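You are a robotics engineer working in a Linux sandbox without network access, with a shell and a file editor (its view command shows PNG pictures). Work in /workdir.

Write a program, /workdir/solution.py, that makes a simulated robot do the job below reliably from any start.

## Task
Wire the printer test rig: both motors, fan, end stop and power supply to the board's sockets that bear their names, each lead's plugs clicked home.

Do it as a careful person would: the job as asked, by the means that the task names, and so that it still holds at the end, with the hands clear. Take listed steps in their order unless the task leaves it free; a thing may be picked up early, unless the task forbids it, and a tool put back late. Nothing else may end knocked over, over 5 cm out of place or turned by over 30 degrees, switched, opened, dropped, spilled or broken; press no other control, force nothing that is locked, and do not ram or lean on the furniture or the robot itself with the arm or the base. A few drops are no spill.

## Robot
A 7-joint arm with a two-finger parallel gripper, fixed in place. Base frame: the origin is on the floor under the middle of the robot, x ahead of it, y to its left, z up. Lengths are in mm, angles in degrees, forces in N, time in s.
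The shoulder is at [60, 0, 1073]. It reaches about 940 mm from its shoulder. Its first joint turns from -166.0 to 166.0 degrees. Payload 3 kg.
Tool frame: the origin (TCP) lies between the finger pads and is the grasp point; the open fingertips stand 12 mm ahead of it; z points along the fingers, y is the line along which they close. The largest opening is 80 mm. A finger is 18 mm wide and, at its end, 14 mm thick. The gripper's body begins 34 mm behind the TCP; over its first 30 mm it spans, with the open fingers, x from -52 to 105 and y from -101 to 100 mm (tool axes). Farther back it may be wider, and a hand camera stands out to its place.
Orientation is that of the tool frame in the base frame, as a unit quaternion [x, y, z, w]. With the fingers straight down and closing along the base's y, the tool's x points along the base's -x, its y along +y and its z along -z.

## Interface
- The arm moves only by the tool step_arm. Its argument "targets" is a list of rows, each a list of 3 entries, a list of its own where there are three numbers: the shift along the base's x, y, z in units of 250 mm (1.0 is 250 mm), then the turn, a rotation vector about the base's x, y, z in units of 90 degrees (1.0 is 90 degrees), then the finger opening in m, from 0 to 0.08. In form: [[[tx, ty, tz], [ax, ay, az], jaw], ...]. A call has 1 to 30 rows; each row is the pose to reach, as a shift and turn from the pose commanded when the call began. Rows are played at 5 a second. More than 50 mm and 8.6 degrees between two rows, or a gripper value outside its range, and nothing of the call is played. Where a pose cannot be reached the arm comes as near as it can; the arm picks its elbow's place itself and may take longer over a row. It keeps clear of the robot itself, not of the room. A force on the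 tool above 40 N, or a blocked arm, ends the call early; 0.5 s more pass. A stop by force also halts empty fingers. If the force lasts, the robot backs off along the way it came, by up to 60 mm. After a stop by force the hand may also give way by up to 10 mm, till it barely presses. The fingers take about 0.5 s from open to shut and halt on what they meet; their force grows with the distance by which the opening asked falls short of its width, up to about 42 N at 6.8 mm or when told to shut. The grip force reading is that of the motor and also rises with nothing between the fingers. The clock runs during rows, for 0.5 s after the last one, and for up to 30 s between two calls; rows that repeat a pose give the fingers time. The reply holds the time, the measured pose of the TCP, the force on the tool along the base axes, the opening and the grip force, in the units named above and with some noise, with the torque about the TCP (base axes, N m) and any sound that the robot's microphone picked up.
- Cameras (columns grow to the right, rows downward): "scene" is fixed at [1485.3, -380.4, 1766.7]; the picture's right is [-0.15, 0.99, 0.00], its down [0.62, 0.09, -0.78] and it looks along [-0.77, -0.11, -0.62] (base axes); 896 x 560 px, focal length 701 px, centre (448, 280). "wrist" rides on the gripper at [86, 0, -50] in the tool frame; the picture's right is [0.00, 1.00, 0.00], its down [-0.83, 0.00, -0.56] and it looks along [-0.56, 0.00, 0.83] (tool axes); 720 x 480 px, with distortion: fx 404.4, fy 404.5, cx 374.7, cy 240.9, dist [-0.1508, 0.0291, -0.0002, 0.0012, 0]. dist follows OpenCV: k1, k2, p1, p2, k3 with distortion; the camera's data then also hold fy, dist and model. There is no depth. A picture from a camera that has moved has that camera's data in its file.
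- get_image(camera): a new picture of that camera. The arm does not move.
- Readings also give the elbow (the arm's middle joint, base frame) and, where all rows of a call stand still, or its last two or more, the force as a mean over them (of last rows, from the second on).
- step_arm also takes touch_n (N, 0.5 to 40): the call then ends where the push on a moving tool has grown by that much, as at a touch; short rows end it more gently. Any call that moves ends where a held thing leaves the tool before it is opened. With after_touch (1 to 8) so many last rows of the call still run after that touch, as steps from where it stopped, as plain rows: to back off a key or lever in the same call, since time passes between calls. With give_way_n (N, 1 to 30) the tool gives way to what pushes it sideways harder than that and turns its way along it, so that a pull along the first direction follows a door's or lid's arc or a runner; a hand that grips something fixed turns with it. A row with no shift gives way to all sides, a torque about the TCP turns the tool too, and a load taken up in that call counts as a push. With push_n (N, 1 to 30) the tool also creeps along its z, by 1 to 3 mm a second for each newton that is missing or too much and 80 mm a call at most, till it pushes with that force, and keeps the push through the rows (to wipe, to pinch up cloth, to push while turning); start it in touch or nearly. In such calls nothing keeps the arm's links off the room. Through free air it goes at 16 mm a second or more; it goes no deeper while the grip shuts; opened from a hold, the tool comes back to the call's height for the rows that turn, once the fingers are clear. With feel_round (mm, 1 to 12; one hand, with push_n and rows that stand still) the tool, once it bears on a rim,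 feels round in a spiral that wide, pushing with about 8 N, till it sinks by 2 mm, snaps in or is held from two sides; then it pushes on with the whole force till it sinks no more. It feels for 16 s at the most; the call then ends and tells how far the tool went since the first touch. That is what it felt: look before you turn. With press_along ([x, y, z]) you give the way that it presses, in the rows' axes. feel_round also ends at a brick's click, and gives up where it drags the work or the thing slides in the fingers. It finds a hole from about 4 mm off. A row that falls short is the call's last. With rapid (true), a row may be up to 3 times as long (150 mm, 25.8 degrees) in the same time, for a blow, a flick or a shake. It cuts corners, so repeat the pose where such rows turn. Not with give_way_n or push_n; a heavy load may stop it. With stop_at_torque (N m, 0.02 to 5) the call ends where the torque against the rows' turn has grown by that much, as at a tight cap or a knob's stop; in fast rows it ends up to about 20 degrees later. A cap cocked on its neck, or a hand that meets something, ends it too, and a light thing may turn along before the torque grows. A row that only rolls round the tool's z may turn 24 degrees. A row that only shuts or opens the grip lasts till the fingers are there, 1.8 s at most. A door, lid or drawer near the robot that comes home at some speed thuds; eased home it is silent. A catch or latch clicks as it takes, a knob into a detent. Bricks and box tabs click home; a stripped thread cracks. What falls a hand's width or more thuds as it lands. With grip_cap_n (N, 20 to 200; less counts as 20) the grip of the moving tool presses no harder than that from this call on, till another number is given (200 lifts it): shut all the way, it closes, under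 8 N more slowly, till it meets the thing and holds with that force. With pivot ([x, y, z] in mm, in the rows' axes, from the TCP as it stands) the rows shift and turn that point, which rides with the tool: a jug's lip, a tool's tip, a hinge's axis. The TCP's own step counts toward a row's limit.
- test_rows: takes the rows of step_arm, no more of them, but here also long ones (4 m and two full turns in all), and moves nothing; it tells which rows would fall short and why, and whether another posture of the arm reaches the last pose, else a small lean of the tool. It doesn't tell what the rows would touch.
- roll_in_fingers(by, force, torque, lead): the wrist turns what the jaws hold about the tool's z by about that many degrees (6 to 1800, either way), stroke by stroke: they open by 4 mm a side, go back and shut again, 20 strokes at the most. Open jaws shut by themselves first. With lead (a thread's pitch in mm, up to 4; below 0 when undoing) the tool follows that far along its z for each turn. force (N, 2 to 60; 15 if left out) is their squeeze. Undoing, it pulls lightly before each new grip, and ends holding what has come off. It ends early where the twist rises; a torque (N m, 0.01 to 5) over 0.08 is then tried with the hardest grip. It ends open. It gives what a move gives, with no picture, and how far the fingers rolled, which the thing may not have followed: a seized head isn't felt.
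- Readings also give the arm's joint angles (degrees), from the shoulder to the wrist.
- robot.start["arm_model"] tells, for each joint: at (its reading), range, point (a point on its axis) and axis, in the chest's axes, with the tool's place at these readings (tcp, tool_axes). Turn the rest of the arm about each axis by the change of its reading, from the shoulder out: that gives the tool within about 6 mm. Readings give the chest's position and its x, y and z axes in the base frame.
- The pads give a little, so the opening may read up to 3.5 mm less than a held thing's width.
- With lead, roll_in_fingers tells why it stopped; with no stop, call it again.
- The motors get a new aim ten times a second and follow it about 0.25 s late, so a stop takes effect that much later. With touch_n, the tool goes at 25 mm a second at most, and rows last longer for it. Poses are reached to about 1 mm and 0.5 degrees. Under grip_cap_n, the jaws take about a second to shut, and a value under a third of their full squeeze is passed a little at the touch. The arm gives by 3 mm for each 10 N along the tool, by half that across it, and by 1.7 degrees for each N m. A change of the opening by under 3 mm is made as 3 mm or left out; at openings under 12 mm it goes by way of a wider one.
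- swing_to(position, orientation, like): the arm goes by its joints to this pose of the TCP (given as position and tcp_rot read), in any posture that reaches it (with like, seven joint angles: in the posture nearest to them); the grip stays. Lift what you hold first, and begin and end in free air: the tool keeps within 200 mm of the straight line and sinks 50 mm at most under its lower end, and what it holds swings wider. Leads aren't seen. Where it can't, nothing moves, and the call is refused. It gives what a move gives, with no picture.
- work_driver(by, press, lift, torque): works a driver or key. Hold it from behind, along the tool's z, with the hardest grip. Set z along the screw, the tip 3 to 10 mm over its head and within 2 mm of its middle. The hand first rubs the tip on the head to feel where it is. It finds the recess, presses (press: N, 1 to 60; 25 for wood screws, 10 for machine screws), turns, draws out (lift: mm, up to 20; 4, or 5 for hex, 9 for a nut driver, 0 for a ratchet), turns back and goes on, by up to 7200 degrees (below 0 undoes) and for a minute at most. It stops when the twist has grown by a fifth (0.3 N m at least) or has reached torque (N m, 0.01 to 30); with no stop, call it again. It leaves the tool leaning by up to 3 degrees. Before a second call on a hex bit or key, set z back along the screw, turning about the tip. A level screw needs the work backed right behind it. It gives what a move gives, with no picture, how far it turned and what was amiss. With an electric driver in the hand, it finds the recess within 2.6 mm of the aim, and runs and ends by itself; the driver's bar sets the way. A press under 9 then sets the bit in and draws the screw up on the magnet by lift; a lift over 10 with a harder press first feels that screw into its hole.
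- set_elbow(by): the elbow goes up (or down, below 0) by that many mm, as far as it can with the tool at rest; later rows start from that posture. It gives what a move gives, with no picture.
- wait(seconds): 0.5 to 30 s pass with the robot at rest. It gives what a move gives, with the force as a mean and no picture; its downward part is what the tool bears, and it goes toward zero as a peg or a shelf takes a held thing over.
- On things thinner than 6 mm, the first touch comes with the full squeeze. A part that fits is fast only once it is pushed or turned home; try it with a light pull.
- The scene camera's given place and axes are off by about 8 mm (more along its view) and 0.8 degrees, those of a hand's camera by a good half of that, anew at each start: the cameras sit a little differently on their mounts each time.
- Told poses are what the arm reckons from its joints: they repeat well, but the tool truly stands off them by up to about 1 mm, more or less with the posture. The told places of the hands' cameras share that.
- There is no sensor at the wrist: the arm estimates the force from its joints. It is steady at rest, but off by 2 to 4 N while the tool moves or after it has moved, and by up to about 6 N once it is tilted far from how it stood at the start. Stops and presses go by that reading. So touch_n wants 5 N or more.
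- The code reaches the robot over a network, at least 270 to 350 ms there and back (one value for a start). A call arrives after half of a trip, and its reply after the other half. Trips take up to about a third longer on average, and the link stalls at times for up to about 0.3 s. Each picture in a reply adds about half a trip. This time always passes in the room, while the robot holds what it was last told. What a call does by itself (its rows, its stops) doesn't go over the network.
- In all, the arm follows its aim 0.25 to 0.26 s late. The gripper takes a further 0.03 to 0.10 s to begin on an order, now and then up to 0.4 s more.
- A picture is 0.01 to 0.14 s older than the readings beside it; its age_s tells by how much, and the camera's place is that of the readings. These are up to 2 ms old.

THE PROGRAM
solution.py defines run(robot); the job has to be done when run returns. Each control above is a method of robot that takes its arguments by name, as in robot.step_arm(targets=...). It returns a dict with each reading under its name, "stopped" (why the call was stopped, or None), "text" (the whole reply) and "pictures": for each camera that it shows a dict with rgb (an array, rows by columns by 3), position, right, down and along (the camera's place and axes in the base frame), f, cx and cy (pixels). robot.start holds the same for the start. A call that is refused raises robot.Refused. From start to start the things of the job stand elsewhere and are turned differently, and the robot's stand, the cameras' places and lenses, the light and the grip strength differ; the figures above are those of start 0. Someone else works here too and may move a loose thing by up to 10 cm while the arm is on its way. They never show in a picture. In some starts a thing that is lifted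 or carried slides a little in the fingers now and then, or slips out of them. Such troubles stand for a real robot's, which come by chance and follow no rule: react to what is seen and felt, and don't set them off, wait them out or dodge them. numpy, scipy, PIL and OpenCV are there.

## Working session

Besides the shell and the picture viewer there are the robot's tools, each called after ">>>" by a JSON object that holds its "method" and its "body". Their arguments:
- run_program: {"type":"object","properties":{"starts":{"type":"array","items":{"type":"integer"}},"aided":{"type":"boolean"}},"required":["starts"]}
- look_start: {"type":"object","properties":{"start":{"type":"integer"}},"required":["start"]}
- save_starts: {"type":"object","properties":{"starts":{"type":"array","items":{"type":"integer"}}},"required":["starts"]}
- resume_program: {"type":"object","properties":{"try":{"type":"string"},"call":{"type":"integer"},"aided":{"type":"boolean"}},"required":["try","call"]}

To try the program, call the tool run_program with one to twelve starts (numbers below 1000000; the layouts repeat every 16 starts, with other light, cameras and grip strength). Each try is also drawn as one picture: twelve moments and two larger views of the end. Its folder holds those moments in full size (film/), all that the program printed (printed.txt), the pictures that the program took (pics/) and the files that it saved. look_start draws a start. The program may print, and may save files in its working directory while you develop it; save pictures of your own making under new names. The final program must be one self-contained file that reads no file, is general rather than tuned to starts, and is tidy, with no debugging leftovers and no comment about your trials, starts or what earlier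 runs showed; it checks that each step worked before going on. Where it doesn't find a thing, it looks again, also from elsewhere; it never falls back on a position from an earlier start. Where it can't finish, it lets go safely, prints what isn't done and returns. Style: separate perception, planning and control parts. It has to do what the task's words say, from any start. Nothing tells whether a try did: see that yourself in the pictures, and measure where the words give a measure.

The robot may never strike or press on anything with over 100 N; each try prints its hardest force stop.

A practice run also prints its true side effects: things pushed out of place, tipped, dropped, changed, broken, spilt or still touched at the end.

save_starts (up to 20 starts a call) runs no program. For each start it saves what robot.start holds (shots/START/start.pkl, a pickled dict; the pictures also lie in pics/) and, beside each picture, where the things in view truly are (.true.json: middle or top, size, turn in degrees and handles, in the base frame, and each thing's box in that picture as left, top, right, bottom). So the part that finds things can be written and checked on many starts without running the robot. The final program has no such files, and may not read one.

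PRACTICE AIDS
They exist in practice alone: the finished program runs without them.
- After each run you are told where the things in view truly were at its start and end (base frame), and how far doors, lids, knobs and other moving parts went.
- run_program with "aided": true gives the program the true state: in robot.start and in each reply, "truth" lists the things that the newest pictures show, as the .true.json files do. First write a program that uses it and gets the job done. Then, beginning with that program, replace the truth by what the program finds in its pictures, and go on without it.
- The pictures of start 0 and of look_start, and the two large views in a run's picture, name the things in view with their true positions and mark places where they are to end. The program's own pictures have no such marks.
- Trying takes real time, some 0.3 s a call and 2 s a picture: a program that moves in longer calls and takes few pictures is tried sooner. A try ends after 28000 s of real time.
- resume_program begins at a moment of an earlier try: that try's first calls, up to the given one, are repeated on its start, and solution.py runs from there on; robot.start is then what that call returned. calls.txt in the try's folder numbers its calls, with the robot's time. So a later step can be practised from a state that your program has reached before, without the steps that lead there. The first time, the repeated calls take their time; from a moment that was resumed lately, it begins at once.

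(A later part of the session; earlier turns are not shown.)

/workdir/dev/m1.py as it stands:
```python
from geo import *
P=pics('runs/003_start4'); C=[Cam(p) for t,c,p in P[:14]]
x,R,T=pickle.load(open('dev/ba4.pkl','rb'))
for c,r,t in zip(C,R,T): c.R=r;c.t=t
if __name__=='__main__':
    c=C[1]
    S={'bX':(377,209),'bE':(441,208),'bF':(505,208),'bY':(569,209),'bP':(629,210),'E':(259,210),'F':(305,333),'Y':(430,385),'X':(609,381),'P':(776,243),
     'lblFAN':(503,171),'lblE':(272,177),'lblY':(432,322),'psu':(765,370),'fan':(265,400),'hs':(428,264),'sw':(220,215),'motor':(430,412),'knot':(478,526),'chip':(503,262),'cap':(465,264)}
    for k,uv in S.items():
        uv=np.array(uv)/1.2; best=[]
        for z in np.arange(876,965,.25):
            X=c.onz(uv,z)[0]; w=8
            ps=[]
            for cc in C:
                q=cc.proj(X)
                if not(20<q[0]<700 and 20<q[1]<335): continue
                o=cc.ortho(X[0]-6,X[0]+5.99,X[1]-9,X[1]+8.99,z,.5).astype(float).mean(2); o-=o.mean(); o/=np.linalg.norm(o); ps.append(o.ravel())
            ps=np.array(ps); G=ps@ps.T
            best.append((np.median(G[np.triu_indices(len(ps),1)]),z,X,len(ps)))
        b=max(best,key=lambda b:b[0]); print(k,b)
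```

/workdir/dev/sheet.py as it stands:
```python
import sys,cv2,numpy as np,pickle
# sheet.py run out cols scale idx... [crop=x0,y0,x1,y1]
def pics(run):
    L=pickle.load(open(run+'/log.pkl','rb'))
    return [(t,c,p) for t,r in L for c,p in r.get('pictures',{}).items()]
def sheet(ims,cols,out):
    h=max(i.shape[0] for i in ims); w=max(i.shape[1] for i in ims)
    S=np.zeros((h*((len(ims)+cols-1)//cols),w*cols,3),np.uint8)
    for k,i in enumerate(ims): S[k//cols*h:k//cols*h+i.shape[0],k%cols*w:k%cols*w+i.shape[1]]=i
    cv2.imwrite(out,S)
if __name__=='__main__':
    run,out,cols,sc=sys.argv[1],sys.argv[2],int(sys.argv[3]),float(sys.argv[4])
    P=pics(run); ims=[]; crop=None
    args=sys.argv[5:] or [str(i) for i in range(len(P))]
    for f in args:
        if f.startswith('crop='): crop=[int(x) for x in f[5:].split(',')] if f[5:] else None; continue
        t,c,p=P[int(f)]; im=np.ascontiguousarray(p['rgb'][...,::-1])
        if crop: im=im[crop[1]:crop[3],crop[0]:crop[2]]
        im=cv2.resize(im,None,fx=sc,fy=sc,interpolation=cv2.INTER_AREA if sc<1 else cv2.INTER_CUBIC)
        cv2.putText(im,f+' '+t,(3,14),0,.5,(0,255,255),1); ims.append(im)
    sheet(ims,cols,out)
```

View /workdir/v/c1.png

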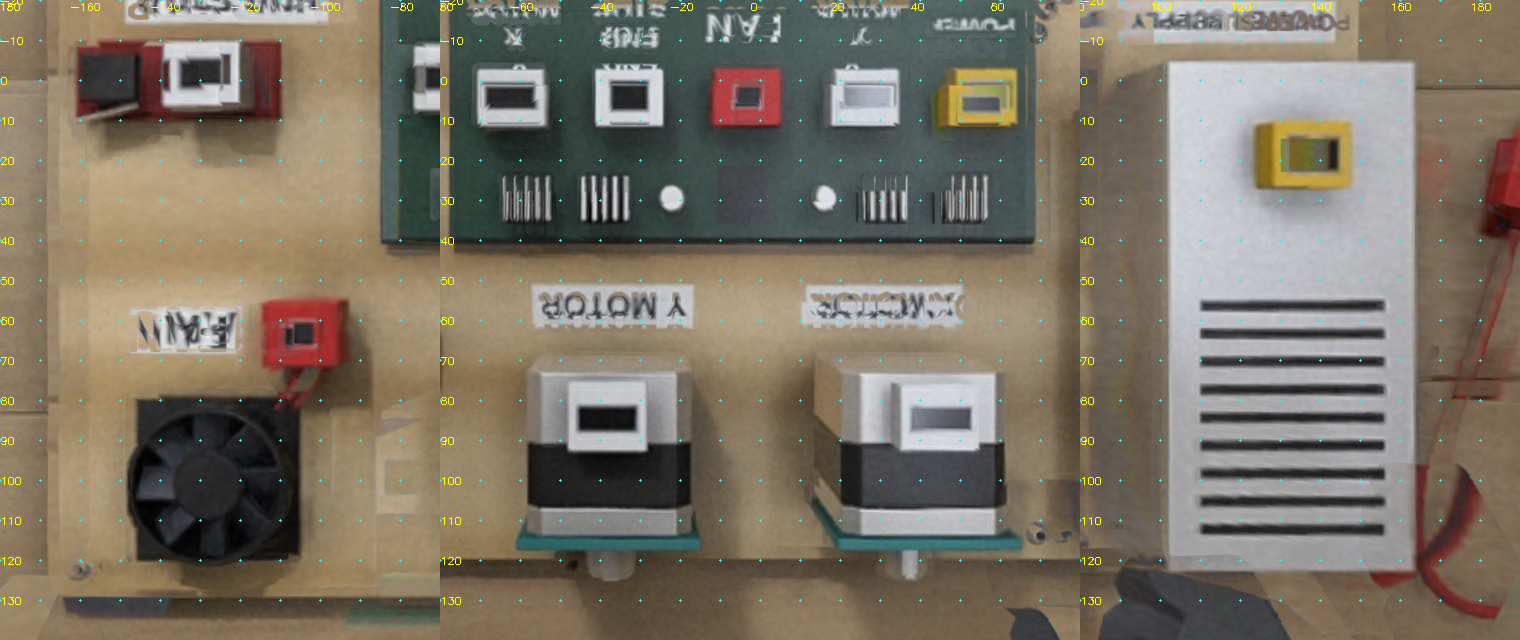

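```bash
cd /workdir && ls -la . dev runs v | head -100 && cat dev/base.py dev/geo.py
```

```text
.:
total 40
drwxr-xr-x  8 agent agent 4096 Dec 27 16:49 .
drwxr-xr-x 22 root  root  4096 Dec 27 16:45 ..
drwxr-xr-x  2 agent agent 4096 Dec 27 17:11 dev
drwxr-xr-x  2 agent agent 4096 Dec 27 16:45 pics
drwxr-xr-x  9 agent agent 4096 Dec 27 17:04 runs
drwxr-xr-x 18 agent agent 4096 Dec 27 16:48 shots
-rw-r--r--  1 agent agent 4554 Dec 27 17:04 solution.py
drwxr-xr-x  3 agent agent 4096 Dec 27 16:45 start0
drwxr-xr-x  2 agent agent 4096 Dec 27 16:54 v

dev:
total 56
drwxr-xr-x 2 agent agent 4096 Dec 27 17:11 .
drwxr-xr-x 8 agent agent 4096 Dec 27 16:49 ..
-rw-r--r-- 1 agent agent 1805 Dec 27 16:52 ba.py
-rw-r--r-- 1 agent agent 1648 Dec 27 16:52 ba4.pkl
-rw-r--r-- 1 agent agent 3214 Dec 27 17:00 base.py
-rw-r--r-- 1 agent agent 1340 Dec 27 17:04 e1.py
-rw-r--r-- 1 agent agent 1841 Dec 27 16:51 geo.py
-rw-r--r-- 1 agent agent 1123 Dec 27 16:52 m1.py
-rw-r--r-- 1 agent agent  994 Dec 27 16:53 m2.py
-rw-r--r-- 1 agent agent 1332 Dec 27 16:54 m3.py
-rw-r--r-- 1 agent agent  986 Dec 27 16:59 m4.py
-rw-r--r-- 1 agent agent  929 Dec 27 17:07 m5.py
-rw-r--r-- 1 agent agent 1471 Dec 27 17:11 m6.py
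-rw-r--r-- 1 agent agent 1142 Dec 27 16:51 sheet.py

runs:
total 36
drwxr-xr-x 9 agent agent 4096 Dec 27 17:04 .
drwxr-xr-x 8 agent agent 4096 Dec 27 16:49 ..
drwxr-xr-x 4 agent agent 4096 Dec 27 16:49 002_start4
drwxr-xr-x 4 agent agent 4096 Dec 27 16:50 003_start4
drwxr-xr-x 4 agent agent 4096 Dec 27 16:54 004_start7
drwxr-xr-x 4 agent agent 4096 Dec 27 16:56 005_start4
drwxr-xr-x 4 agent agent 4096 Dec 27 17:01 006_start4
drwxr-xr-x 4 agent agent 4096 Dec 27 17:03 007_start4
drwxr-xr-x 4 agent agent 4096 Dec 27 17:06 008_start4

v:
total 37064
drwxr-xr-x 2 agent agent    4096 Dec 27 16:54 .
drwxr-xr-x 8 agent agent    4096 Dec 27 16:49 ..
-rw-r--r-- 1 agent agent 4548250 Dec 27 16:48 a.png
-rw-r--r-- 1 agent agent 2295301 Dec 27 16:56 a1.png
-rw-r--r-- 1 agent agent 3900593 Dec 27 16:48 b.png
-rw-r--r-- 1 agent agent 2478470 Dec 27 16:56 b1.png
-rw-r--r-- 1 agent agent 1164808 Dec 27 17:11 c1.png
-rw-r--r-- 1 agent agent 2165704 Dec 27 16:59 c2.png
-rw-r--r-- 1 agent agent 3337029 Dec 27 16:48 scene0.png
-rw-r--r-- 1 agent agent 3444108 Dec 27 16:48 scene1.png
-rw-r--r-- 1 agent agent 3328837 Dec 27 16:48 scene2.png
-rw-r--r-- 1 agent agent 3439895 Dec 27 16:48 scene3.png
-rw-r--r-- 1 agent agent 2033668 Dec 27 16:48 wrist0.png
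-rw-r--r-- 1 agent agent 1927651 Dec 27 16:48 wrist1.png
-rw-r--r-- 1 agent agent 1917134 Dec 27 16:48 wrist2.png
-rw-r--r-- 1 agent agent 1936235 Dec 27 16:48 wrist3.png
import numpy as np, cv2, pickle, time, os
from scipy.spatial.transform import Rotation as Rot, Slerp

def unit(v):
    v=np.asarray(v,float); return v/np.linalg.norm(v)
def rz(d): return Rot.from_euler('z',d,degrees=True).as_matrix()
def ry(d): return Rot.from_euler('y',d,degrees=True).as_matrix()
def rx(d): return Rot.from_euler('x',d,degrees=True).as_matrix()
DOWN=np.diag([-1.,1.,-1.])
def ori(yaw,tilt,roll=0):
    # tilt>0: fingers point toward the camera side (base -x at yaw 0)
    return rz(yaw)@ry(tilt)@rx(roll)@DOWN

class Arm:
    def __init__(s,robot):
        s.r=robot; s.last=robot.start; s.n=0
        s.p=np.array(s.last['position'],float); s.R=Rot.from_quat(s.last['tcp_rot']).as_matrix()
        s.jaw=min(0.08,s.last['width']/1000); s.log=[]
    def meas(s):
        return np.array(s.last['position'],float), Rot.from_quat(s.last['tcp_rot']).as_matrix()
    def rec(s,r,tag=''):
        s.last=r; s.log.append((tag,r))
        return r
    def move(s,p=None,R=None,jaw=None,mm=40,deg=7.5,hold=0,tag='',show=True,**kw):
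        p=s.p if p is None else np.asarray(p,float); R=s.R if R is None else R
        jaw=s.jaw if jaw is None else jaw
        while True:
            d=p-s.p; rv=Rot.from_matrix(R@s.R.T).as_rotvec(degrees=True)
            n=max(1,int(np.ceil(max(np.linalg.norm(d)/mm,np.linalg.norm(rv)/deg))))
            m=min(n,30-hold)
            rows=[[list(d*k/n/250),list(rv*k/n/90),jaw] for k in range(1,m+1)]
            if m==n: rows+= [rows[-1]]*hold
            t=time.time()
            r=s.rec(s.r.step_arm(targets=rows,**kw),tag)
            s.jaw=jaw
            if r['stopped']:
                s.p,s.R=s.meas()
            else:
                s.p=s.p+d*m/n; s.R=Rot.from_rotvec(rv*m/n,degrees=True).as_matrix()@s.R
            if show: print(tag,'t',r['time_s'],'pos',r['position'],'err',np.round(np.array(r['position'])-p,1),'F',r['ft_force'],'w',r['width'],r['grip_force'],'q',np.round(r['joint angles']).astype(int),r['stopped'] or '',r.get('heard',''))
            if r['stopped'] or m==n: return r
    def pic(s,cam='wrist',tag=''):
        r=s.r.get_image(camera=cam); s.log.append((tag,r)); return r
    def save(s,name='log.pkl'):
        pickle.dump(s.log,open(name,'wb'))
    def view(s,target,dist,R,**kw):
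        a=R@np.array([-.56,0,.83]); c=np.asarray(target,float)-a*dist
        return s.move(c-R@np.array([86,0,-50.]),R,**kw)
SOCK={'bX':(0,-66,25),'bE':(0,-33,25),'bF':(0,0,25),'bY':(0,33,25),'bP':(0,66,25),'E':(-.8,-128,24),'F':(63.2,-104,24),'Y':(83,-38,60),'X':(83,42,60),'P':(19.2,133,50)}
def tr(r,col):
    return [t for t in r.get('truth',[]) if t['name'].startswith(col)]
def show(a,col,cam='scene',tag=''):
    r=a.pic(cam,tag)
    for t in tr(r,col): 'plug' in t['name'] and print('   ',tag,t['centre'],'yaw',t['yaw'],'tilt',t['tilt'],t['foot_top_z'])
    return r
def pick(a,c,yaw,th,u=14.5,table=880,jaw=0.03):
    R=ori(yaw,th); back=rz(yaw)@[1,0,0]
    h=9*np.sin(np.radians(abs(th)))+12*np.cos(np.radians(th))+1
    p=np.array([c[0],c[1],table+h])+back*(u-8.5)
    a.move(p+[0,0,60],R,jaw=jaw,tag='pre',hold=1); a.pic()
    a.move(p,R,mm=15,tag='down',hold=2); a.pic()
    a.move(jaw=0,tag='shut',hold=3); a.pic()
    return p,h
import numpy as np, cv2, pickle
from scipy.spatial.transform import Rotation as Rot
from scipy.optimize import least_squares
from sheet import pics, sheet
np.set_printoptions(precision=2,suppress=True,linewidth=160)
class Cam:
    def __init__(s,p,corr=np.zeros(6)):
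        s.p=p; s.rgb=p['rgb']
        R=np.array([p['right'],p['down'],p['along']]).T
        u,_,vt=np.linalg.svd(R); R=u@vt
        s.R0=R; s.t0=np.array(p['position'],float)
        s.K=np.array([[p['f'],0,p['cx']],[0,p.get('fy',p['f']),p['cy']],[0,0,1]])
        s.D=np.array(p.get('dist',np.zeros(5)),float)
        s.set(corr)
    def set(s,c):
        s.R=s.R0@Rot.from_rotvec(c[3:6],degrees=True).as_matrix(); s.t=s.t0+s.R0@c[:3]
    def proj(s,X):
        X=np.asarray(X,float); Y=(X-s.t)@s.R
        x=Y[...,0]/Y[...,2]; y=Y[...,1]/Y[...,2]; r=x*x+y*y; k1,k2,p1,p2,k3=s.D
        r=np.minimum(r,2.5)
        g=1+k1*r+k2*r*r
        return np.stack([(x*g+2*p1*x*y+p2*(r+2*x*x))*s.K[0,0]+s.K[0,2],(y*g+p1*(r+2*y*y)+2*p2*x*y)*s.K[1,1]+s.K[1,2]],-1)
    def norm(s,uv):
        uv=np.asarray(uv,float).reshape(-1,1,2)
        return cv2.undistortPointsIter(uv,s.K,s.D,None,None,(3,30,1e-7)).reshape(-1,2)
    def ray(s,uv):
        n=s.norm(uv); d=np.c_[n,np.ones(len(n))]@s.R.T
        return d/np.linalg.norm(d,axis=1,keepdims=True)
    def onz(s,uv,z):
        d=s.ray(uv); return s.t+d*((z-s.t[2])/d[:,2:])
    def ortho(s,x0,x1,y0,y1,z,res):
        X,Y=np.meshgrid(np.arange(x0,x1,res),np.arange(y0,y1,res),indexing='ij')
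        uv=s.proj(np.stack([X,Y,np.full_like(X,z,dtype=float)],-1)).astype(np.float32)
        return cv2.remap(s.rgb,uv[...,0],uv[...,1],cv2.INTER_CUBIC)
def tri(cams,uvs):
    A=np.zeros((3,3)); b=np.zeros(3)
    for c,uv in zip(cams,uvs):
        d=c.ray(uv)[0]; M=np.eye(3)-np.outer(d,d); A+=M; b+=M@c.t
    return np.linalg.solve(A,b)
```

View /workdir/start0/pics/000_scene.png

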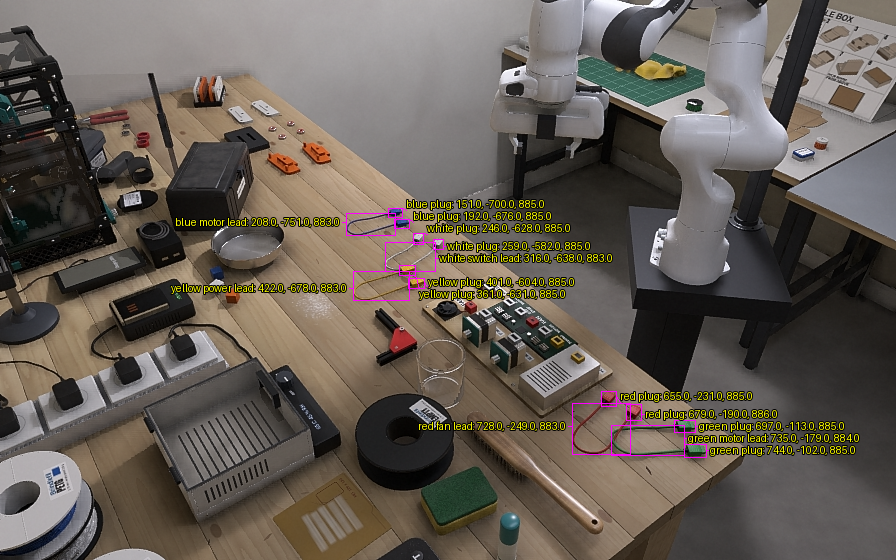

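```bash
cd /workdir && cat dev/sheet.py dev/ba.py dev/e1.py && python3 dev/sheet.py runs/003_start4 v/a.png 2 1.0 0 3 14 20 && cat shots/4/pics/*scene*.true.json | head -c 2500; ls shots/4/pics
```

```text
import sys,cv2,numpy as np,pickle
# sheet.py run out cols scale idx... [crop=x0,y0,x1,y1]
def pics(run):
    L=pickle.load(open(run+'/log.pkl','rb'))
    return [(t,c,p) for t,r in L for c,p in r.get('pictures',{}).items()]
def sheet(ims,cols,out):
    h=max(i.shape[0] for i in ims); w=max(i.shape[1] for i in ims)
    S=np.zeros((h*((len(ims)+cols-1)//cols),w*cols,3),np.uint8)
    for k,i in enumerate(ims): S[k//cols*h:k//cols*h+i.shape[0],k%cols*w:k%cols*w+i.shape[1]]=i
    cv2.imwrite(out,S)
if __name__=='__main__':
    run,out,cols,sc=sys.argv[1],sys.argv[2],int(sys.argv[3]),float(sys.argv[4])
    P=pics(run); ims=[]; crop=None
    args=sys.argv[5:] or [str(i) for i in range(len(P))]
    for f in args:
        if f.startswith('crop='): crop=[int(x) for x in f[5:].split(',')] if f[5:] else None; continue
        t,c,p=P[int(f)]; im=np.ascontiguousarray(p['rgb'][...,::-1])
        if crop: im=im[crop[1]:crop[3],crop[0]:crop[2]]
        im=cv2.resize(im,None,fx=sc,fy=sc,interpolation=cv2.INTER_AREA if sc<1 else cv2.INTER_CUBIC)
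        cv2.putText(im,f+' '+t,(3,14),0,.5,(0,255,255),1); ims.append(im)
    sheet(ims,cols,out)
from geo import *
P=pics('runs/003_start4'); C=[Cam(p) for t,c,p in P[:14]]
# match features on orthophotos of the label plane, then adjust
sift=cv2.SIFT_create(contrastThreshold=0.03)
F=[]
for c in C:
    o=c.ortho(440,700,-200,140,890,0.4); g=cv2.cvtColor(o,cv2.COLOR_RGB2GRAY)
    k,d=sift.detectAndCompute(g,None)
    xy=np.array([q.pt for q in k]); X=np.c_[440+xy[:,1]*.4,-200+xy[:,0]*.4,np.full(len(xy),890)]
    F.append((c.proj(X),d,X))
bf=cv2.BFMatcher(); M=[]
for i in range(14):
    for j in range(i+1,14):
        for m,n in bf.knnMatch(F[i][1],F[j][1],k=2):
            if m.distance<.65*n.distance and np.linalg.norm(F[i][2][m.queryIdx]-F[j][2][m.trainIdx])<15: M.append((i,j,*F[i][0][m.queryIdx],*F[j][0][m.trainIdx]))
M=np.array(M); print(len(M)); I=M[:,0].astype(int); J=M[:,1].astype(int)
na=np.c_[C[0].norm(M[:,2:4]),np.ones(len(M))]; nb=np.c_[C[0].norm(M[:,4:6]),np.ones(len(M))]
def res(x,ret=False):
    for c in C: c.set(x[:6])
    R=np.array([c.R for c in C]); T=np.array([c.t for c in C])
    if len(x)>6:
        e=x[6:].reshape(-1,6); T=T+e[:,:3]; R=Rot.from_rotvec(e[:,3:],degrees=True).as_matrix()@R
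    a=np.einsum('nij,nj->ni',R[I],na); b=np.einsum('nij,nj->ni',R[J],nb)
    B=T[I]-T[J]; N=np.linalg.norm
    r=404*np.sum(np.cross(a,b)*B,1)/np.sqrt(N(np.cross(a,B),axis=1)**2+N(np.cross(b,B),axis=1)**2)
    if ret: return R,T
    if len(x)>6: r=np.r_[r,(x[6:].reshape(-1,6)/[.3,.3,.3,.05,.05,.05]).ravel()*.15]
    return r
s=least_squares(res,np.zeros(6),loss='cauchy',f_scale=.4); print(s.x,np.median(abs(res(np.zeros(6)))),np.median(abs(s.fun)))
s2=least_squares(res,np.r_[s.x,np.zeros(84)],loss='cauchy',f_scale=.3); print(s2.x[:6],np.median(abs(s2.fun[:len(M)]))); print(s2.x[6:].reshape(-1,6))
R,T=res(s2.x,True); pickle.dump((s2.x[:6],R,T),open('dev/ba4.pkl','wb'))
def run(robot):
    a=Arm(robot)
    O=np.array([513.8,-3.9,880])
    col,k,sk=COL
    t=tr(robot.start,col+' plug')[k]
    th=50
    a.move([*t['centre'][:2],1100],ori(0,30),show=False)
    p,h=pick(a,t['centre'],t['yaw']+90,th)
    a.move(p+[0,0,270],ori(0,th-90),mm=20,tag='lift',hold=2)
    s=O+SOCK[sk]; g=s+[-(h-5.5)-.7,0,14.5+8]   # tip end level with the socket top
    a.move([g[0],g[1]+(100 if sk=='P' else -150),1160],tag='over')
    a.move(g+[0,(100 if sk=='P' else -150),90],tag='over',mm=20)
    a.move(g+[0,0,40],tag='over',mm=20,hold=2); show(a,col,'wrist')
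    for dx,dy in [(-3,0),(-2,0),(-1.5,0),(-1,0),(1,0),(1.5,0),(2,0),(3,0),(0,-2.5),(0,-1.5),(0,-1),(0,1),(0,1.5),(0,2.5)]:
        a.move(g+[dx,dy,4],mm=4,hold=1,show=False)
        r=a.move(g+[dx,dy,-3.5],mm=1.5,hold=2,show=False)
        print(dx,dy,'at',np.round(np.array(r['position'])-g,1),r['mean force'],r.get('heard',''),r['stopped'])
        a.move(g+[dx,dy,4],mm=4,show=False)
    a.move(g+[0,0,4],mm=4,hold=1,show=False)
    for z in (-2,-4,-5,-6,-7,-8,-9,-10,-11,-12,-13,-14,-12,-10,-8,-6,-5,-4,-3,-2,-1,0,2,4):
        r=a.move(g+[0,0,z],mm=1,hold=2,show=False)
        print(z,'at',np.round(np.array(r['position'])-g,1),r['mean force'],r.get('heard',''),r['stopped'])
        if z in(-4,-8,-14,4): show(a,col,'wrist')
    a.save()
COL=('yellow',0,'P')
{"time_s": 0.0, "things": [{"name": "green motor lead", "centre": [614.0, 295.0, 883.0], "corners": [[660.0, 295.0, 882.0], [572.0, 343.0, 886.0], [551.0, 300.0, 885.0], [644.0, 262.0, 882.0]], "top_z": 886.0, "box": [486, 470, 551, 505]}, {"name": "green plug", "centre": [559.0, 349.0, 885.0], "size": [16.0, 11.0, 33.0], "yaw": -117.0, "tilt": 90, "foot_top_z": [880.0, 891.0], "box": [550, 499, 570, 511]}, {"name": "green plug", "centre": [538.0, 307.0, 885.0], "size": [16.0, 11.0, 33.0], "yaw": -117.0, "tilt": 90, "foot_top_z": [880.0, 891.0], "box": [550, 471, 570, 483]}, {"name": "red fan lead", "centre": [613.0, 216.0, 883.0], "corners": [[654.0, 225.0, 882.0], [561.0, 252.0, 885.0], [551.0, 205.0, 885.0], [647.0, 188.0, 882.0]], "top_z": 885.0, "box": [471, 427, 533, 462]}, {"name": "red plug", "centre": [547.0, 255.0, 885.0], "size": [16.0, 11.0, 33.0], "yaw": -103.0, "tilt": 90, "foot_top_z": [880.0, 891.0], "box": [533, 446, 552, 458]}, {"name": "red plug", "centre": [536.0, 208.0, 885.0], "size": [16.0, 11.0,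 33.0], "yaw": -103.0, "tilt": 90, "foot_top_z": [880.0, 891.0], "box": [527, 421, 546, 433]}, {"name": "yellow power lead", "centre": [556.0, -276.0, 883.0], "corners": [[601.0, -285.0, 882.0], [596.0, -251.0, 882.0], [496.0, -257.0, 886.0], [500.0, -305.0, 886.0]], "top_z": 886.0, "box": [414, 227, 463, 256]}, {"name": "yellow plug", "centre": [481.0, -259.0, 885.0], "size": [16.0, 11.0, 33.0], "yaw": -85.0, "tilt": 90, "foot_top_z": [880.0, 891.0], "box": [463, 234, 477, 244]}, {"name": "yellow plug", "centre": [485.0, -306.0, 885.0], "size": [16.0, 11.0, 33.0], "yaw": -85.0, "tilt": 90, "foot_top_z": [880.0, 891.0], "box": [453, 220, 467, 230]}, {"name": "white switch lead", "centre": [629.0, -308.0, 883.0], "corners": [[674.0, -304.0, 882.0], [657.0, -272.0, 882.0], [566.0, -312.0, 885.0], [587.0, -355.0, 885.0]], "top_z": 885.0, "box": [380, 221, 426, 256]}, {"name": "white plug", "centre": [553.0, -319.0, 885.0], "size": [16.0, 11.0, 33.0], "yaw": -64.0, "tilt": 90, "foot_top_z": [880.0, 891.0], "box": [424, 223, 437, 234]}, {"name": "white plug", "centre": [573.0, -362.0, 885.0], "size": [16.0, 11.0, 33.0], "yaw": -64.0, "tilt": 90, "foot_top_z": [880.0, 891.0], "box": [410, 213, 422, 223]}, {"name": "blue motor lead", "centre": [630.0, -462.0, 883.0], "corners": [[673.0, -454.0, 882.0], [584.0, -420.0, 886.0], [567.0, -465.0, 886.0], [657.0, -495.0, 882.0]], "top_z": 886.0, "box": [360, 187, 404, 205]}, {"name": "blue plug", "centre"000_scene.json
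000_scene.png
000_scene.true.json
000_wrist.json
000_wrist.png
000_wrist.true.json
```

View /workdir/v/a.png

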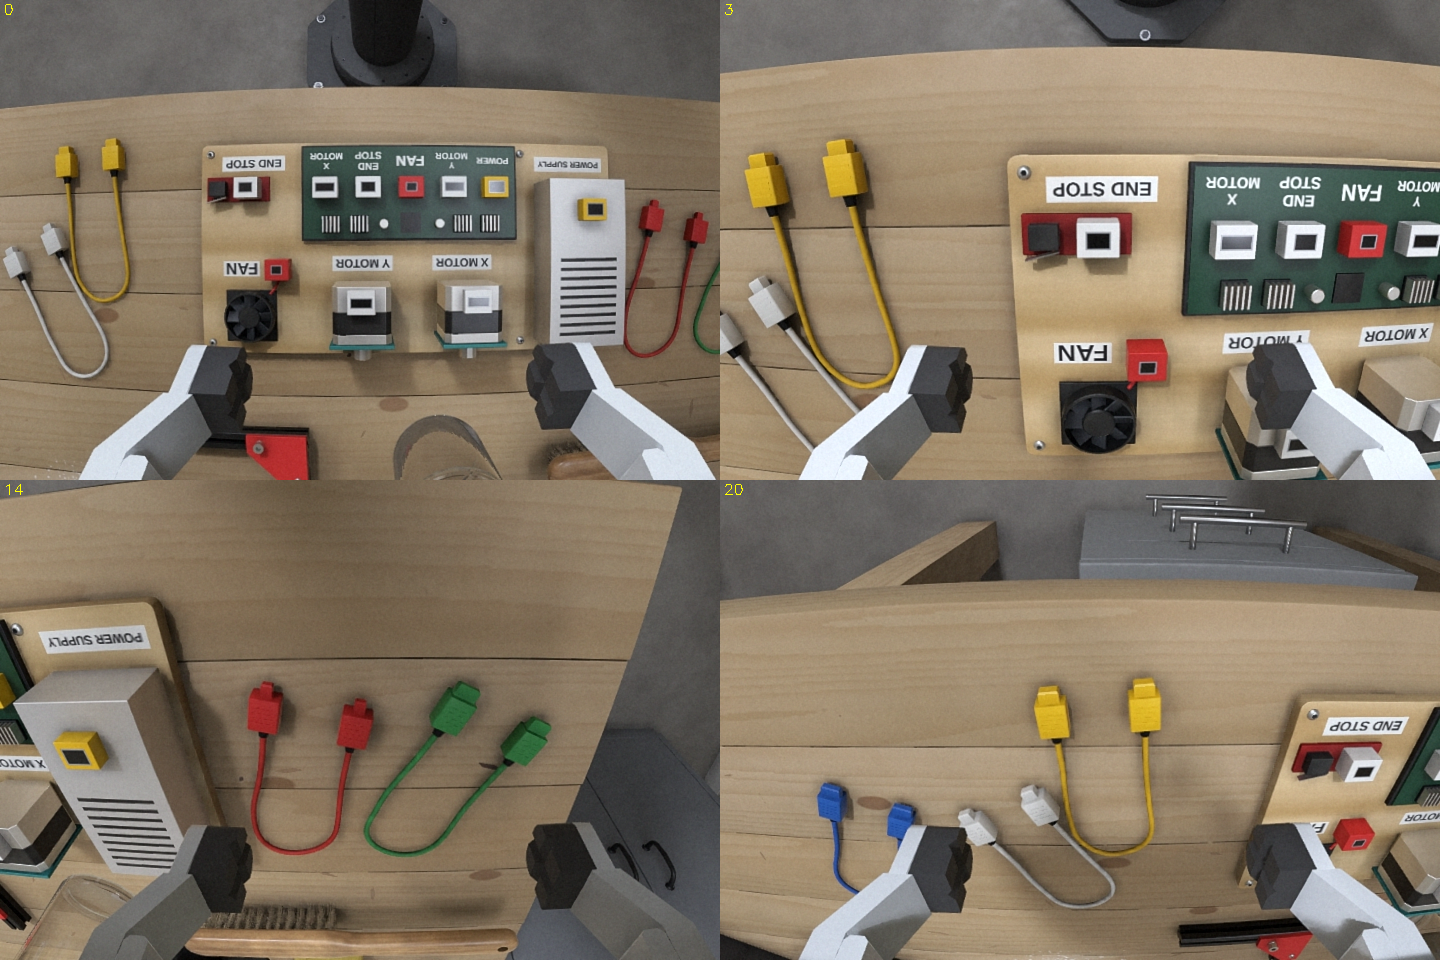

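```bash
cd /workdir && cat dev/m6.py; echo; cat dev/m5.py; python3 - <<'E'
import json,pickle,numpy as np
for s in range(16):
    T=json.load(open(f'shots/{s}/pics/000_scene.true.json'))['things']
    if s==0: print([t['name'] for t in T])
    print(s,' '.join(f"{t['name'][0]}{np.hypot(t['centre'][0],t['centre'][1]):.0f}" for t in T if t['name'].endswith('plug')))
d=pickle.load(open('shots/4/start.pkl','rb')); print(d.keys()); print(d['arm_model']); print({k:v for k,v in d['pictures']['wrist'].items() if k!='rgb'})
E
```

```text
from m1 import *
O=np.array([513.8,-3.9]); res=.25
def view(x0,x1,y0,y1,z,idx):
    ps=[C[i].ortho(O[0]+x0,O[0]+x1-.01,O[1]+y0,O[1]+y1-.01,880+z,res) for i in idx]
    im=np.ascontiguousarray(np.median(ps,0).astype(np.uint8)[...,::-1])
    for x in range(x0,x1,10):
        cv2.putText(im,str(x),(0,int((x-x0)/res)+4),0,.35,(0,255,255))
        for y in range(y0,y1,10): cv2.circle(im,(int((y-y0)/res),int((x-x0)/res)),1,(255,255,0),-1)
    for y in range(y0,y1,20): cv2.putText(im,str(y),(int((y-y0)/res)-10,10),0,.35,(0,255,255))
    return im
a=view(-20,140,80,190,41,[0,7,13]); b=view(-20,140,-80,80,51,[0,6,1]); c=view(-20,140,-180,-70,18,[0,5,12])
cv2.imwrite('v/c1.png',np.hstack([c,b,a]))
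import json
for i in range(16):
    d=pickle.load(open(f'shots/{i}/start.pkl','rb')); t=json.load(open(f'shots/{i}/pics/000_wrist.true.json'))
    im=d['pictures']['wrist']['rgb']; s=f'{i:2d} finger{np.median(im[455:470,60:100].reshape(-1,3),0).astype(int)}'
    seen=set()
    for th in t['things']:
        if 'plug' in th['name'] and 'box' in th and th['name'] not in seen:
            b=th['box']; cx,cy=(b[0]+b[2])//2,(b[1]+b[3])//2; seen.add(th['name'])
            s+=f" {th['name'][0]}{np.median(im[cy-2:cy+3,cx-2:cx+3].reshape(-1,3),0).astype(int)}"
            w=np.median(im[max(b[1]-25,0):b[3]+25,max(b[0]-25,0):b[2]+25].reshape(-1,3),0).astype(int)
    print(s,'wood',w)
print([np.median(c.rgb[455:470,60:100].reshape(-1,3),0).astype(int).tolist() for c in C])

from geo import *
P=pics('runs/003_start4'); x,R,T=pickle.load(open('dev/ba4.pkl','rb'))
C=[Cam(p,x) for t,c,p in P]
L=[('g',17,(559,349),-117),('r',18,(547,255),-103),('y',22,(481,-259),-85),('w',23,(553,-319),-64),('b',26,(570,-415),-110)]
ims=[];res=.1
for z in (891,888):
  for n,k,c,yaw in L:
    a=np.radians(yaw+90); u=np.array([np.cos(a),np.sin(a),0]); v=np.array([-np.sin(a),np.cos(a),0])
    U,V=np.meshgrid(np.arange(-22,22,res),np.arange(-15,15,res),indexing='ij')
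    X=np.array([*c,z])+U[...,None]*u+V[...,None]*v
    uv=C[k].proj(X).astype(np.float32); im=cv2.remap(C[k].rgb[...,::-1],uv[...,0],uv[...,1],cv2.INTER_CUBIC)
    for g in range(-20,22,2):
        for h in range(-14,15,2): im[int((g+22)/res):int((g+22)/res)+2,int((h+15)/res):int((h+15)/res)+2]=(255,255,0) if (g and h) else (255,0,255)
        cv2.putText(im,str(g),(0,int((g+22)/res)+4),0,.35,(0,255,255))
    ims.append(im)
sheet(ims,5,'v/c1.png')
['green motor lead', 'green plug', 'green plug', 'red fan lead', 'red plug', 'red plug', 'yellow power lead', 'yellow plug', 'yellow plug', 'white switch lead', 'white plug', 'white plug', 'blue motor lead', 'blue plug', 'blue plug', 'frame corner screw']
0 g751 g706 r705 r695 y725 y727 w637 w674 b703 b716
1 g882 g852 r789 r771 y736 y732 w822 w845 b787 b828
2 g729 g692 r765 r740 y727 y740 w723 w756 b776 b813
3 g797 g782 r669 r662 y746 y766 w824 w856 b815 b847
4 g659 g619 r604 r575 y546 y573 w638 w678 b705 b719
5 g573 g551 r518 r499 y577 y622 w720 w723 b813 b852
6 g630 g611 r745 r740 y802 y802 w740 w772 b834 b875
7 g787 g751 r635 r614 y734 y763 w721 w737 b796 b826
8 g705 g720 r611 r590 y646 y673 w661 w700 b769 b796
9 g673 g667 r592 r562 y622 y658 w734 w766 b825 b847
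10 g846 g809 r727 r701 y772 y785 w715 w709 b797 b833
11 g811 g775 r697 r683 y628 y644 w672 w710 b782 b795
12 g697 g671 r716 r675 y550 y553 w704 w726 b738 b767
13 g786 g778 r762 r744 y596 y610 w678 w679 b749 b750
14 g840 g811 r824 r804 y697 y703 w839 w848 b775 b818
15 g736 g728 r658 r620 y649 y675 w765 w774 b774 b788
dict_keys(['stopped', 'text', 'time_s', 'position', 'tcp_rot', 'ft_force', 'moment', 'width', 'grip_force', 'joint angles', 'elbow', 'chest position', 'chest axes', 'pictures', 'arm_model'])
{'at': [-2.18, -23.15, -2.61, 121.92, -1.05, 81.22, -4.54], 'range': [[-164.0, 164.0], [-99.0, 99.0], [-164.0, 164.0], [6.0, 174.0], [-164.0, 164.0], [-33.0, 179.0], [-209.0, 119.0]], 'point': [[60.0, 0.0, 0.0], [60.0, 0.0, 0.0], [-64.1, 4.7, 290.6], [11.4, -1.9, 323.0], [402.3, -33.6, 345.8], [402.3, -33.6, 345.8], [490.0, -40.4, 238.7]], 'axis': [[0.0, 0.0, 1.0], [0.038, 0.9993, 0.0], [-0.3928, 0.0149, 0.9195], [0.0798, 0.9966, 0.0179], [0.9853, -0.0762, -0.1529], [0.077, 0.997, -0.0002], [-0.0003, -0.0002, -1.0]], 'slides': [False, False, False, False, False, False, False], 'tcp': [489.9, -40.4, 138.7], 'tool_axes': [[-1.0, -0.0021, 0.0003], [-0.0021, 1.0, -0.0002], [-0.0003, -0.0002, -1.0]]}
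{'position': array([ 404.7,  -39.9, 1262. ]), 'right': array([-2.6e-03,  1.0e+00, -1.0e-04]), 'down': array([0.8269, 0.0022, 0.5624]), 'along': array([ 0.5624,  0.0014, -0.8269]), 'f': 404.4, 'cx': 374.7, 'cy': 240.9, 'fy': 404.5, 'dist': array([-0.1508,  0.0291, -0.0002,  0.0012,  0.    ]), 'model': 'radial', 'age_s': 0.103}
```

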